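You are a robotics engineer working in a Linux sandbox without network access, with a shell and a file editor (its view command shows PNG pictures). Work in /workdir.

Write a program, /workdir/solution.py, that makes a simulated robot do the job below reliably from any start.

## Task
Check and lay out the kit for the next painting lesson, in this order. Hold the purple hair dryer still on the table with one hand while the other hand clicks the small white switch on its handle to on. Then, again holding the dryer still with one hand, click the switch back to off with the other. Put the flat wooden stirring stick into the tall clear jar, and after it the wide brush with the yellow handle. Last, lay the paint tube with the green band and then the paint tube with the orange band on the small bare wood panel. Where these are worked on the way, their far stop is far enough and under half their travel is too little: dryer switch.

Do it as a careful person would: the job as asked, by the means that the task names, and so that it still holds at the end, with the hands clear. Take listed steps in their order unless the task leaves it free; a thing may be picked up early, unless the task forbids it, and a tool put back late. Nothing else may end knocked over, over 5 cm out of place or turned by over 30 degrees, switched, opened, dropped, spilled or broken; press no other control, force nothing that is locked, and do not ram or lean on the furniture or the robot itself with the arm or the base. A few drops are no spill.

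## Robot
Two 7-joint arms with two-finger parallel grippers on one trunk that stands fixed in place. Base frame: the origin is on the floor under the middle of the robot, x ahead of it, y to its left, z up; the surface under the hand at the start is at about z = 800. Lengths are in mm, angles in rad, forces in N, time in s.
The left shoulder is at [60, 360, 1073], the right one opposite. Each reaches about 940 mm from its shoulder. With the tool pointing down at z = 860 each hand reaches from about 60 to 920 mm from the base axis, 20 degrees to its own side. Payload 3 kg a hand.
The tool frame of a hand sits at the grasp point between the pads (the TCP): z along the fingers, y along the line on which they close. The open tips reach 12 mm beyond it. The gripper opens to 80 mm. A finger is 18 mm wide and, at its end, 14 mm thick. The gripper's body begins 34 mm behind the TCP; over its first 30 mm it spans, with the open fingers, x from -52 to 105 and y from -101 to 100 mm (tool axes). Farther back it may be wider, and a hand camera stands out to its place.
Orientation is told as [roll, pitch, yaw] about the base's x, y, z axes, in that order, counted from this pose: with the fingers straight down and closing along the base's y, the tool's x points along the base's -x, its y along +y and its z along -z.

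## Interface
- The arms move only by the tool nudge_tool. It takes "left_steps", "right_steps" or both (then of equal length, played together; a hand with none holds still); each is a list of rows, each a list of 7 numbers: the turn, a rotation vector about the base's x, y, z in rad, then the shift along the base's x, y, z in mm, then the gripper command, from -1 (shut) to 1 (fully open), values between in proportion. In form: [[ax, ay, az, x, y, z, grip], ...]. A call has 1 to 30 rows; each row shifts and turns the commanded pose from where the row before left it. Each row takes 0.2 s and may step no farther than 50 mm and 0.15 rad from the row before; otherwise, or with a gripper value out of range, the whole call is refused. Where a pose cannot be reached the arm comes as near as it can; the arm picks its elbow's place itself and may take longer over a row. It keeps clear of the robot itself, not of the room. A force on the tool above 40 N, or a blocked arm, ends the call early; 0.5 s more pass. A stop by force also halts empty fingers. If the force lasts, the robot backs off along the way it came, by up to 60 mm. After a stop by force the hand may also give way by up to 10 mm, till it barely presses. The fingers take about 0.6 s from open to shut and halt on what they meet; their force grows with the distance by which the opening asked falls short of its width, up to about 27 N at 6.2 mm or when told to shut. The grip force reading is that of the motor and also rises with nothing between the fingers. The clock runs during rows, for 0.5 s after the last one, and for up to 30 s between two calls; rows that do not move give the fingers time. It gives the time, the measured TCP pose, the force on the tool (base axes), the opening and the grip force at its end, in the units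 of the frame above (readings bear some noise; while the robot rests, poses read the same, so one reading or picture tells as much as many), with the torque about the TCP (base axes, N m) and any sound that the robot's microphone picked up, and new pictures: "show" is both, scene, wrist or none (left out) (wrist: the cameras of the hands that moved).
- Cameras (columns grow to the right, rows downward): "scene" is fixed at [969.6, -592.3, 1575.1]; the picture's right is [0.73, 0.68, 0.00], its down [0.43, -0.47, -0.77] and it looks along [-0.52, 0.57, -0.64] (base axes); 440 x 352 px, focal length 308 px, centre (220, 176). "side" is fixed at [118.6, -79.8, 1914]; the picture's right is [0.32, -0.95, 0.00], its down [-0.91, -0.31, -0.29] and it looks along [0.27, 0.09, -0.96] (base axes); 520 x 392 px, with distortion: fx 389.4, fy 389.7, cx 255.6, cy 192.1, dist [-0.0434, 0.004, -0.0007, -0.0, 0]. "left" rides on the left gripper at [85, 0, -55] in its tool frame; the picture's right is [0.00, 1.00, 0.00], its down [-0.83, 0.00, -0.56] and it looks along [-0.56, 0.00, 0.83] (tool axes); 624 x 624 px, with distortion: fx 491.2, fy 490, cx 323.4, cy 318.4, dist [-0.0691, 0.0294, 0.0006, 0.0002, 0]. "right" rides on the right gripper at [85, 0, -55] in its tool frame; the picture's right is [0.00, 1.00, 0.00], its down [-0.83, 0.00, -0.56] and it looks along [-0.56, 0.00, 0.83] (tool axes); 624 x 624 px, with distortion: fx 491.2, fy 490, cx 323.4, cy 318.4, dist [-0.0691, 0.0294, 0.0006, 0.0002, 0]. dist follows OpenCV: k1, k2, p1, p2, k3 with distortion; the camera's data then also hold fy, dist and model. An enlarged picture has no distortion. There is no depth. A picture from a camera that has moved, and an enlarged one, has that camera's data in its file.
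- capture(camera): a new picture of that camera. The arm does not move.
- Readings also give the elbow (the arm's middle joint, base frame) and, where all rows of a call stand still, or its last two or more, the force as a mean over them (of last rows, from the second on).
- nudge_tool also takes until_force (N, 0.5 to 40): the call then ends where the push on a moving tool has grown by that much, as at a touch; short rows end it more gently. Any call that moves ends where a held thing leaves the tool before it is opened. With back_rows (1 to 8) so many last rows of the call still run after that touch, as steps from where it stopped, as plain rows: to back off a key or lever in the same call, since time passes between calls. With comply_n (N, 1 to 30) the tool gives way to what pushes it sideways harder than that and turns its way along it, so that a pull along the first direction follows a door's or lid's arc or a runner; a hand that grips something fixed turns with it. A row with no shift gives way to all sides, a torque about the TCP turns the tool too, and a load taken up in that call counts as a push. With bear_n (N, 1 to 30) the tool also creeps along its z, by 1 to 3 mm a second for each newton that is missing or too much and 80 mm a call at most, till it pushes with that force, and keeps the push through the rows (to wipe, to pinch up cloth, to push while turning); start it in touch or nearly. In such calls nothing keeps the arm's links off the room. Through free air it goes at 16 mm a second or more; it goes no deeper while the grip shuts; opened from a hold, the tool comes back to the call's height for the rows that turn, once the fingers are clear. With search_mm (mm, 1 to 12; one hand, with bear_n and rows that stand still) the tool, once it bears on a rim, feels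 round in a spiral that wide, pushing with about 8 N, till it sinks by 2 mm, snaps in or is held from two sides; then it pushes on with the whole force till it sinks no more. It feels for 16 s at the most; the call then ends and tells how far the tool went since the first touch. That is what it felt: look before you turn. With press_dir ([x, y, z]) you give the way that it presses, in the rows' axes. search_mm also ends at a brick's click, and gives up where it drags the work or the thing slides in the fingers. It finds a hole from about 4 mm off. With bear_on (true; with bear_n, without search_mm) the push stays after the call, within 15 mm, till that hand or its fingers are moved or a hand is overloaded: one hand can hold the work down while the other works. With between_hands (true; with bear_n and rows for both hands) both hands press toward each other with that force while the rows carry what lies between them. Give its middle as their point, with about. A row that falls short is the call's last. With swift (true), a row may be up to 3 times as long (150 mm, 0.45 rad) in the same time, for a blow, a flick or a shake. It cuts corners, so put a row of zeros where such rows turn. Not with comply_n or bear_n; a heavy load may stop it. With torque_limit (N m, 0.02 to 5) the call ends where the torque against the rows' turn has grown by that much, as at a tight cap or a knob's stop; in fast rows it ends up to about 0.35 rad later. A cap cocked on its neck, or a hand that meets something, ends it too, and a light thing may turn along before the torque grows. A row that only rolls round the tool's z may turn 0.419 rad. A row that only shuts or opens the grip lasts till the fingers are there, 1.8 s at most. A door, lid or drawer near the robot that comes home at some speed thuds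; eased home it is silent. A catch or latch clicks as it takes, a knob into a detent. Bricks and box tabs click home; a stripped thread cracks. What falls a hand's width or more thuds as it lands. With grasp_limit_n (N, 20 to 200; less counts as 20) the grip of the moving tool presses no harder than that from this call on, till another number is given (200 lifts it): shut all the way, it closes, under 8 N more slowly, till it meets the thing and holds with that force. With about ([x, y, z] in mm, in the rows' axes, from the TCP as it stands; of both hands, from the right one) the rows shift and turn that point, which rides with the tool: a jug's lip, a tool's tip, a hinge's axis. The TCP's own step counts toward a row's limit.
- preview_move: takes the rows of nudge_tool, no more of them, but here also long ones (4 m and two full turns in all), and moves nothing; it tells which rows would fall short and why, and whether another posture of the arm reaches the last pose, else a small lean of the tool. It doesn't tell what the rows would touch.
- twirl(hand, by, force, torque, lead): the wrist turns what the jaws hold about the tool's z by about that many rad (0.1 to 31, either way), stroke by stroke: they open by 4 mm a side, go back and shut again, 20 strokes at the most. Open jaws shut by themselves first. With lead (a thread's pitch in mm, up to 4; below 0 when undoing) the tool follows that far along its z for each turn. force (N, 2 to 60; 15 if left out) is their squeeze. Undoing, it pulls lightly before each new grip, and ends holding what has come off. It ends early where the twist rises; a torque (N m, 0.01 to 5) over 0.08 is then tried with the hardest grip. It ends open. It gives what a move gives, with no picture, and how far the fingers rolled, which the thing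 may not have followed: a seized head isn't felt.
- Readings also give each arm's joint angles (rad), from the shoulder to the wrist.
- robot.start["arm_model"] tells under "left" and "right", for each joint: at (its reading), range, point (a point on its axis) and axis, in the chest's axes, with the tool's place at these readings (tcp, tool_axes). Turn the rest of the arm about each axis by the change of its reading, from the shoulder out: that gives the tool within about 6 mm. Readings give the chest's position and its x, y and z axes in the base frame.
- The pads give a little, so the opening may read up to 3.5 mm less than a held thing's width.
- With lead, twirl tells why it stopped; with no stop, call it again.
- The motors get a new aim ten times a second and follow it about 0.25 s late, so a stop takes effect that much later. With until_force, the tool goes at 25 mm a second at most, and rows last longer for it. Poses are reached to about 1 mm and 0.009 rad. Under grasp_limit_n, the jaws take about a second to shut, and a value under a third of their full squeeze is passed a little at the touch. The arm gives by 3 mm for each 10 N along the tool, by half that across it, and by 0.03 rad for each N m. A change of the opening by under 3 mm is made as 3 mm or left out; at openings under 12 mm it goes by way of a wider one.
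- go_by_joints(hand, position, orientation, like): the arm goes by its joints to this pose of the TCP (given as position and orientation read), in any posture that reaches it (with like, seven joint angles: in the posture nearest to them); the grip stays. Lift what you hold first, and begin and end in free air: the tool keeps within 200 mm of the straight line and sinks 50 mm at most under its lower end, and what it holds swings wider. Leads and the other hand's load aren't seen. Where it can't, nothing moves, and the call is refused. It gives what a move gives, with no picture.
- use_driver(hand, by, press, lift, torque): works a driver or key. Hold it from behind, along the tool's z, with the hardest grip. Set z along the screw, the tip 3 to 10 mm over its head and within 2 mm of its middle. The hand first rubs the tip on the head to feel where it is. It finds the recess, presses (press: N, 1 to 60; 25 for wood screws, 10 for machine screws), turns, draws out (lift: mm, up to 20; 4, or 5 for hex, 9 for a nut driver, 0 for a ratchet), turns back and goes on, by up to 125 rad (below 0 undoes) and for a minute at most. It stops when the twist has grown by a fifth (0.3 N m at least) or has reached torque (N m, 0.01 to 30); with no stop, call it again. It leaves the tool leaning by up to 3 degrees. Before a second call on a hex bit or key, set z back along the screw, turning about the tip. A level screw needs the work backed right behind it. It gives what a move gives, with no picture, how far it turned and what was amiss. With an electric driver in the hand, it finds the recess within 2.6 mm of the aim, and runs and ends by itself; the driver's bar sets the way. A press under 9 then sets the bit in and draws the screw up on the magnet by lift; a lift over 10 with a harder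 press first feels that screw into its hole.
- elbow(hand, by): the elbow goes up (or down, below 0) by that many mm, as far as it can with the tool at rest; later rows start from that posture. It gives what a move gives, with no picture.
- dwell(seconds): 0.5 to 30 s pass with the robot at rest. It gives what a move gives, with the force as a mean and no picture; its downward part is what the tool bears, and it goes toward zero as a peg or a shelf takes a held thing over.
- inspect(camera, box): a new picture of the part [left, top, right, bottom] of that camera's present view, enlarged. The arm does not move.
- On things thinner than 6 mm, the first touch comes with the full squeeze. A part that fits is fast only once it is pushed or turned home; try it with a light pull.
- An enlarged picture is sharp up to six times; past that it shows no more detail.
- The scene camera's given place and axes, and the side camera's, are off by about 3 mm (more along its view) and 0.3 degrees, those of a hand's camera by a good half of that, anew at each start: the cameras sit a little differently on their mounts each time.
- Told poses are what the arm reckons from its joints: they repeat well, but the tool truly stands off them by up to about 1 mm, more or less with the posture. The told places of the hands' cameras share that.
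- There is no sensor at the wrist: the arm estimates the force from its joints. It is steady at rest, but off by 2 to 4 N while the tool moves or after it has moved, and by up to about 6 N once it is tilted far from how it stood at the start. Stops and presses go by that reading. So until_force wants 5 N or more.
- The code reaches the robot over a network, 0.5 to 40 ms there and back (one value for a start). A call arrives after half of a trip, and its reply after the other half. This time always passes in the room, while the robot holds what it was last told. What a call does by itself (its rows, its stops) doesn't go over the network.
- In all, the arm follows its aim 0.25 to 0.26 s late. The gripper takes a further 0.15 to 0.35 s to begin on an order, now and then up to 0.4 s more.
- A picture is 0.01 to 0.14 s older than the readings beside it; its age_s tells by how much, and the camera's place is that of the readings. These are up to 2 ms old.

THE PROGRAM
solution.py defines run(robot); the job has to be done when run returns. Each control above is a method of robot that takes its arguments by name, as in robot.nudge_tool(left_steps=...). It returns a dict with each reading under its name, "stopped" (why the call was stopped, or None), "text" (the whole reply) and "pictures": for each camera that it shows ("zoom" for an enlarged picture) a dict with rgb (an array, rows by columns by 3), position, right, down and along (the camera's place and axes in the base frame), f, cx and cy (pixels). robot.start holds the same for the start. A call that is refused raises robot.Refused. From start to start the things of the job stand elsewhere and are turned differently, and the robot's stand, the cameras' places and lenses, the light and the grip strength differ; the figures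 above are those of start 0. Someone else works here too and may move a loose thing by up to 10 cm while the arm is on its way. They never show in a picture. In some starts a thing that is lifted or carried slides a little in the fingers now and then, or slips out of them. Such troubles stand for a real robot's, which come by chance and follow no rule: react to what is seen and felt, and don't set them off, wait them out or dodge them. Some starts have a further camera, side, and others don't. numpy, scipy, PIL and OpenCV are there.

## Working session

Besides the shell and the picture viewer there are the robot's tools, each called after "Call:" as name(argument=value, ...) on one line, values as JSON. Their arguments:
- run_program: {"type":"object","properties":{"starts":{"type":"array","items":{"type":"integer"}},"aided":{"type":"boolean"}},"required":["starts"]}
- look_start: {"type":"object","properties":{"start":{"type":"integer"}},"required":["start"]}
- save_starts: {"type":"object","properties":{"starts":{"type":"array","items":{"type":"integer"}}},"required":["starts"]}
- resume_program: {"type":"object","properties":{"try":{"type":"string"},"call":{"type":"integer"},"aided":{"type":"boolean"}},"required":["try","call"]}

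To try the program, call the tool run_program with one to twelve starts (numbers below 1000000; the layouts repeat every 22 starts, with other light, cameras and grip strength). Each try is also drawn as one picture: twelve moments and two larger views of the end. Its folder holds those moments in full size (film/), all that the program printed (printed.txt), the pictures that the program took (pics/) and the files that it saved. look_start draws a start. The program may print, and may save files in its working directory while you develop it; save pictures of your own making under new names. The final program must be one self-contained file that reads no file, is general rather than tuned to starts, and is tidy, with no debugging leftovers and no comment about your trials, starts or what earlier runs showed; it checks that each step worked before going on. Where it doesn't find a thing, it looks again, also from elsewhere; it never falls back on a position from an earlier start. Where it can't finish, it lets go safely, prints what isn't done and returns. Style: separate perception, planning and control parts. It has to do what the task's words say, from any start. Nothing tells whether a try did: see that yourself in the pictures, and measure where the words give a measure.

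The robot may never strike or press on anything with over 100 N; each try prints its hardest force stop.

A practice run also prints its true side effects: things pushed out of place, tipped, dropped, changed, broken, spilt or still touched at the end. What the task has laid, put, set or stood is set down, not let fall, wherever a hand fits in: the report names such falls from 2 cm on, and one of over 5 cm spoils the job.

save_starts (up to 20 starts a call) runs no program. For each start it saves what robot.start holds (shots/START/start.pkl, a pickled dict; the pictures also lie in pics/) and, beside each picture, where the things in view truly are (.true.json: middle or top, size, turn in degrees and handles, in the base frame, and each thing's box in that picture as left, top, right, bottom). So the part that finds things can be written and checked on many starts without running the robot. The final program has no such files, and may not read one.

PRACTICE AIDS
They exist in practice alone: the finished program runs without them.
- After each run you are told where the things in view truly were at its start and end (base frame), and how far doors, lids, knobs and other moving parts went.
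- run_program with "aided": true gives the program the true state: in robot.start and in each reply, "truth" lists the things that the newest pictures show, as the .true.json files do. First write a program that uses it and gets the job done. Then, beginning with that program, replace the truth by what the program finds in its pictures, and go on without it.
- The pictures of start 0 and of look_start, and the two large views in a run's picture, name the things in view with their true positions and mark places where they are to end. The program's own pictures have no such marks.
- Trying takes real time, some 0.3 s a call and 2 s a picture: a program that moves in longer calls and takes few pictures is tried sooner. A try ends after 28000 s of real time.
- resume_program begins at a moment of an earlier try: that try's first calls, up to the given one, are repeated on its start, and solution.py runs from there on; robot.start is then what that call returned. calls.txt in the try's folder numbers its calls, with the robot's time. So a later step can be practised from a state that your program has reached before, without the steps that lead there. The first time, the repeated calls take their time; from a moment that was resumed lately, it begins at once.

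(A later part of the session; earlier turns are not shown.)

Call:
run_program(starts=[423466])

```text
start 423466: the program ran to its end; ended at 261 s after 154 calls; force stops 0; side effects: none; picture: runs/028_start423466/film.png
truly, at the start (base frame, mm): hair dryer middle [640.0, -94.0, 835.0], turned 90.0 degrees; dryer switch middle [649.0, -132.0, 855.0], slid to 0.0 (shut 0.0, open 13.0); stirring stick middle [482.0, 32.0, 801.0], turned -19.0 degrees; clear water jar middle [544.0, 235.0, 885.0], turned -19.0 degrees; yellow gesso brush middle [417.0, 311.0, 805.0], turned -106.0 degrees; green paint tube middle [431.0, -93.0, 809.0], turned 114.0 degrees; bare wood panel middle [750.0, 50.0, 804.0], turned 90.0 degrees; orange paint tube middle [843.0, -210.0, 810.0], turned 55.0 degrees
truly, at the end (base frame, mm): hair dryer middle [640.0, -94.0, 835.0], turned 90.0 degrees; dryer switch middle [649.0, -132.0, 855.0], slid to 0.0 (shut 0.0, open 13.0); stirring stick middle [562.0, 255.0, 878.0], turned -135.0 degrees; clear water jar middle [544.0, 235.0, 885.0], turned -19.0 degrees; yellow gesso brush middle [553.0, 223.0, 898.0], turned 135.0 degrees; green paint tube middle [751.0, 81.0, 818.0], turned 179.0 degrees; bare wood panel middle [750.0, 50.0, 804.0], turned 90.0 degrees; orange paint tube middle [749.0, 22.0, 819.0], turned 0.0 degrees
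truly, parts that move: dryer switch slides from 0 (shut) to 13 (open) mm: 0 at the start, 0 to 13 on the way, 0 at the end
Done.
```

View /workdir/runs/027_start715002/film.png

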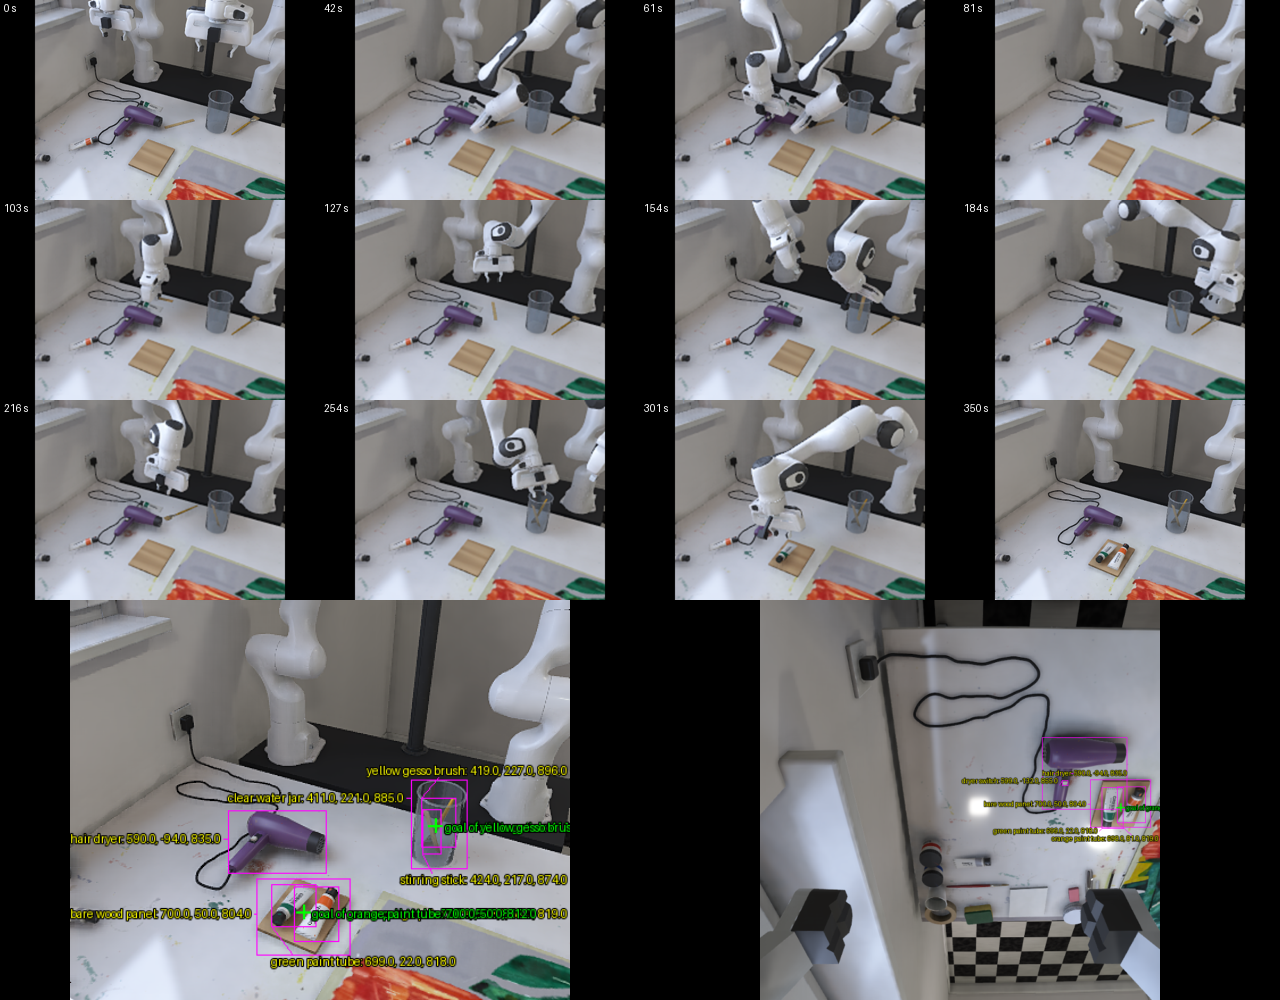

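```bash
cd /workdir && for d in runs/027_* runs/028_*; do echo "$d: $(cat $d/printed.txt | tr '\n' '|') $(cmp -s $d/solution.py solution.py && echo same-build)"; done; ls runs/027_start715002/pics/*.png | tail -22
```

```text
runs/027_start121180: Done.| same-build
runs/027_start149297: Done.| same-build
runs/027_start183993: Done.| same-build
runs/027_start238686: Done.| same-build
runs/027_start312409: Done.| same-build
runs/027_start423456: Done.| same-build
runs/027_start47543: Done.| same-build
runs/027_start570449: Done.| same-build
runs/027_start68884: Done.| same-build
runs/027_start715002: Done.| same-build
runs/027_start93921: Done.| same-build
runs/027_start951243: Done.| same-build
runs/028_start423466: Done.| same-build
runs/027_start715002/pics/096_left.png
runs/027_start715002/pics/099_right.png
runs/027_start715002/pics/114_right.png
runs/027_start715002/pics/119_right.png
runs/027_start715002/pics/122_right.png
runs/027_start715002/pics/145_right.png
runs/027_start715002/pics/148_right.png
runs/027_start715002/pics/159_right.png
runs/027_start715002/pics/163_left.png
runs/027_start715002/pics/176_left.png
runs/027_start715002/pics/180_left.png
runs/027_start715002/pics/183_left.png
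runs/027_start715002/pics/189_left.png
runs/027_start715002/pics/191_left.png
runs/027_start715002/pics/194_left.png
runs/027_start715002/pics/203_left.png
runs/027_start715002/pics/208_right.png
runs/027_start715002/pics/212_right.png
runs/027_start715002/pics/217_right.png
runs/027_start715002/pics/219_right.png
runs/027_start715002/pics/222_right.png
runs/027_start715002/pics/231_right.png
```

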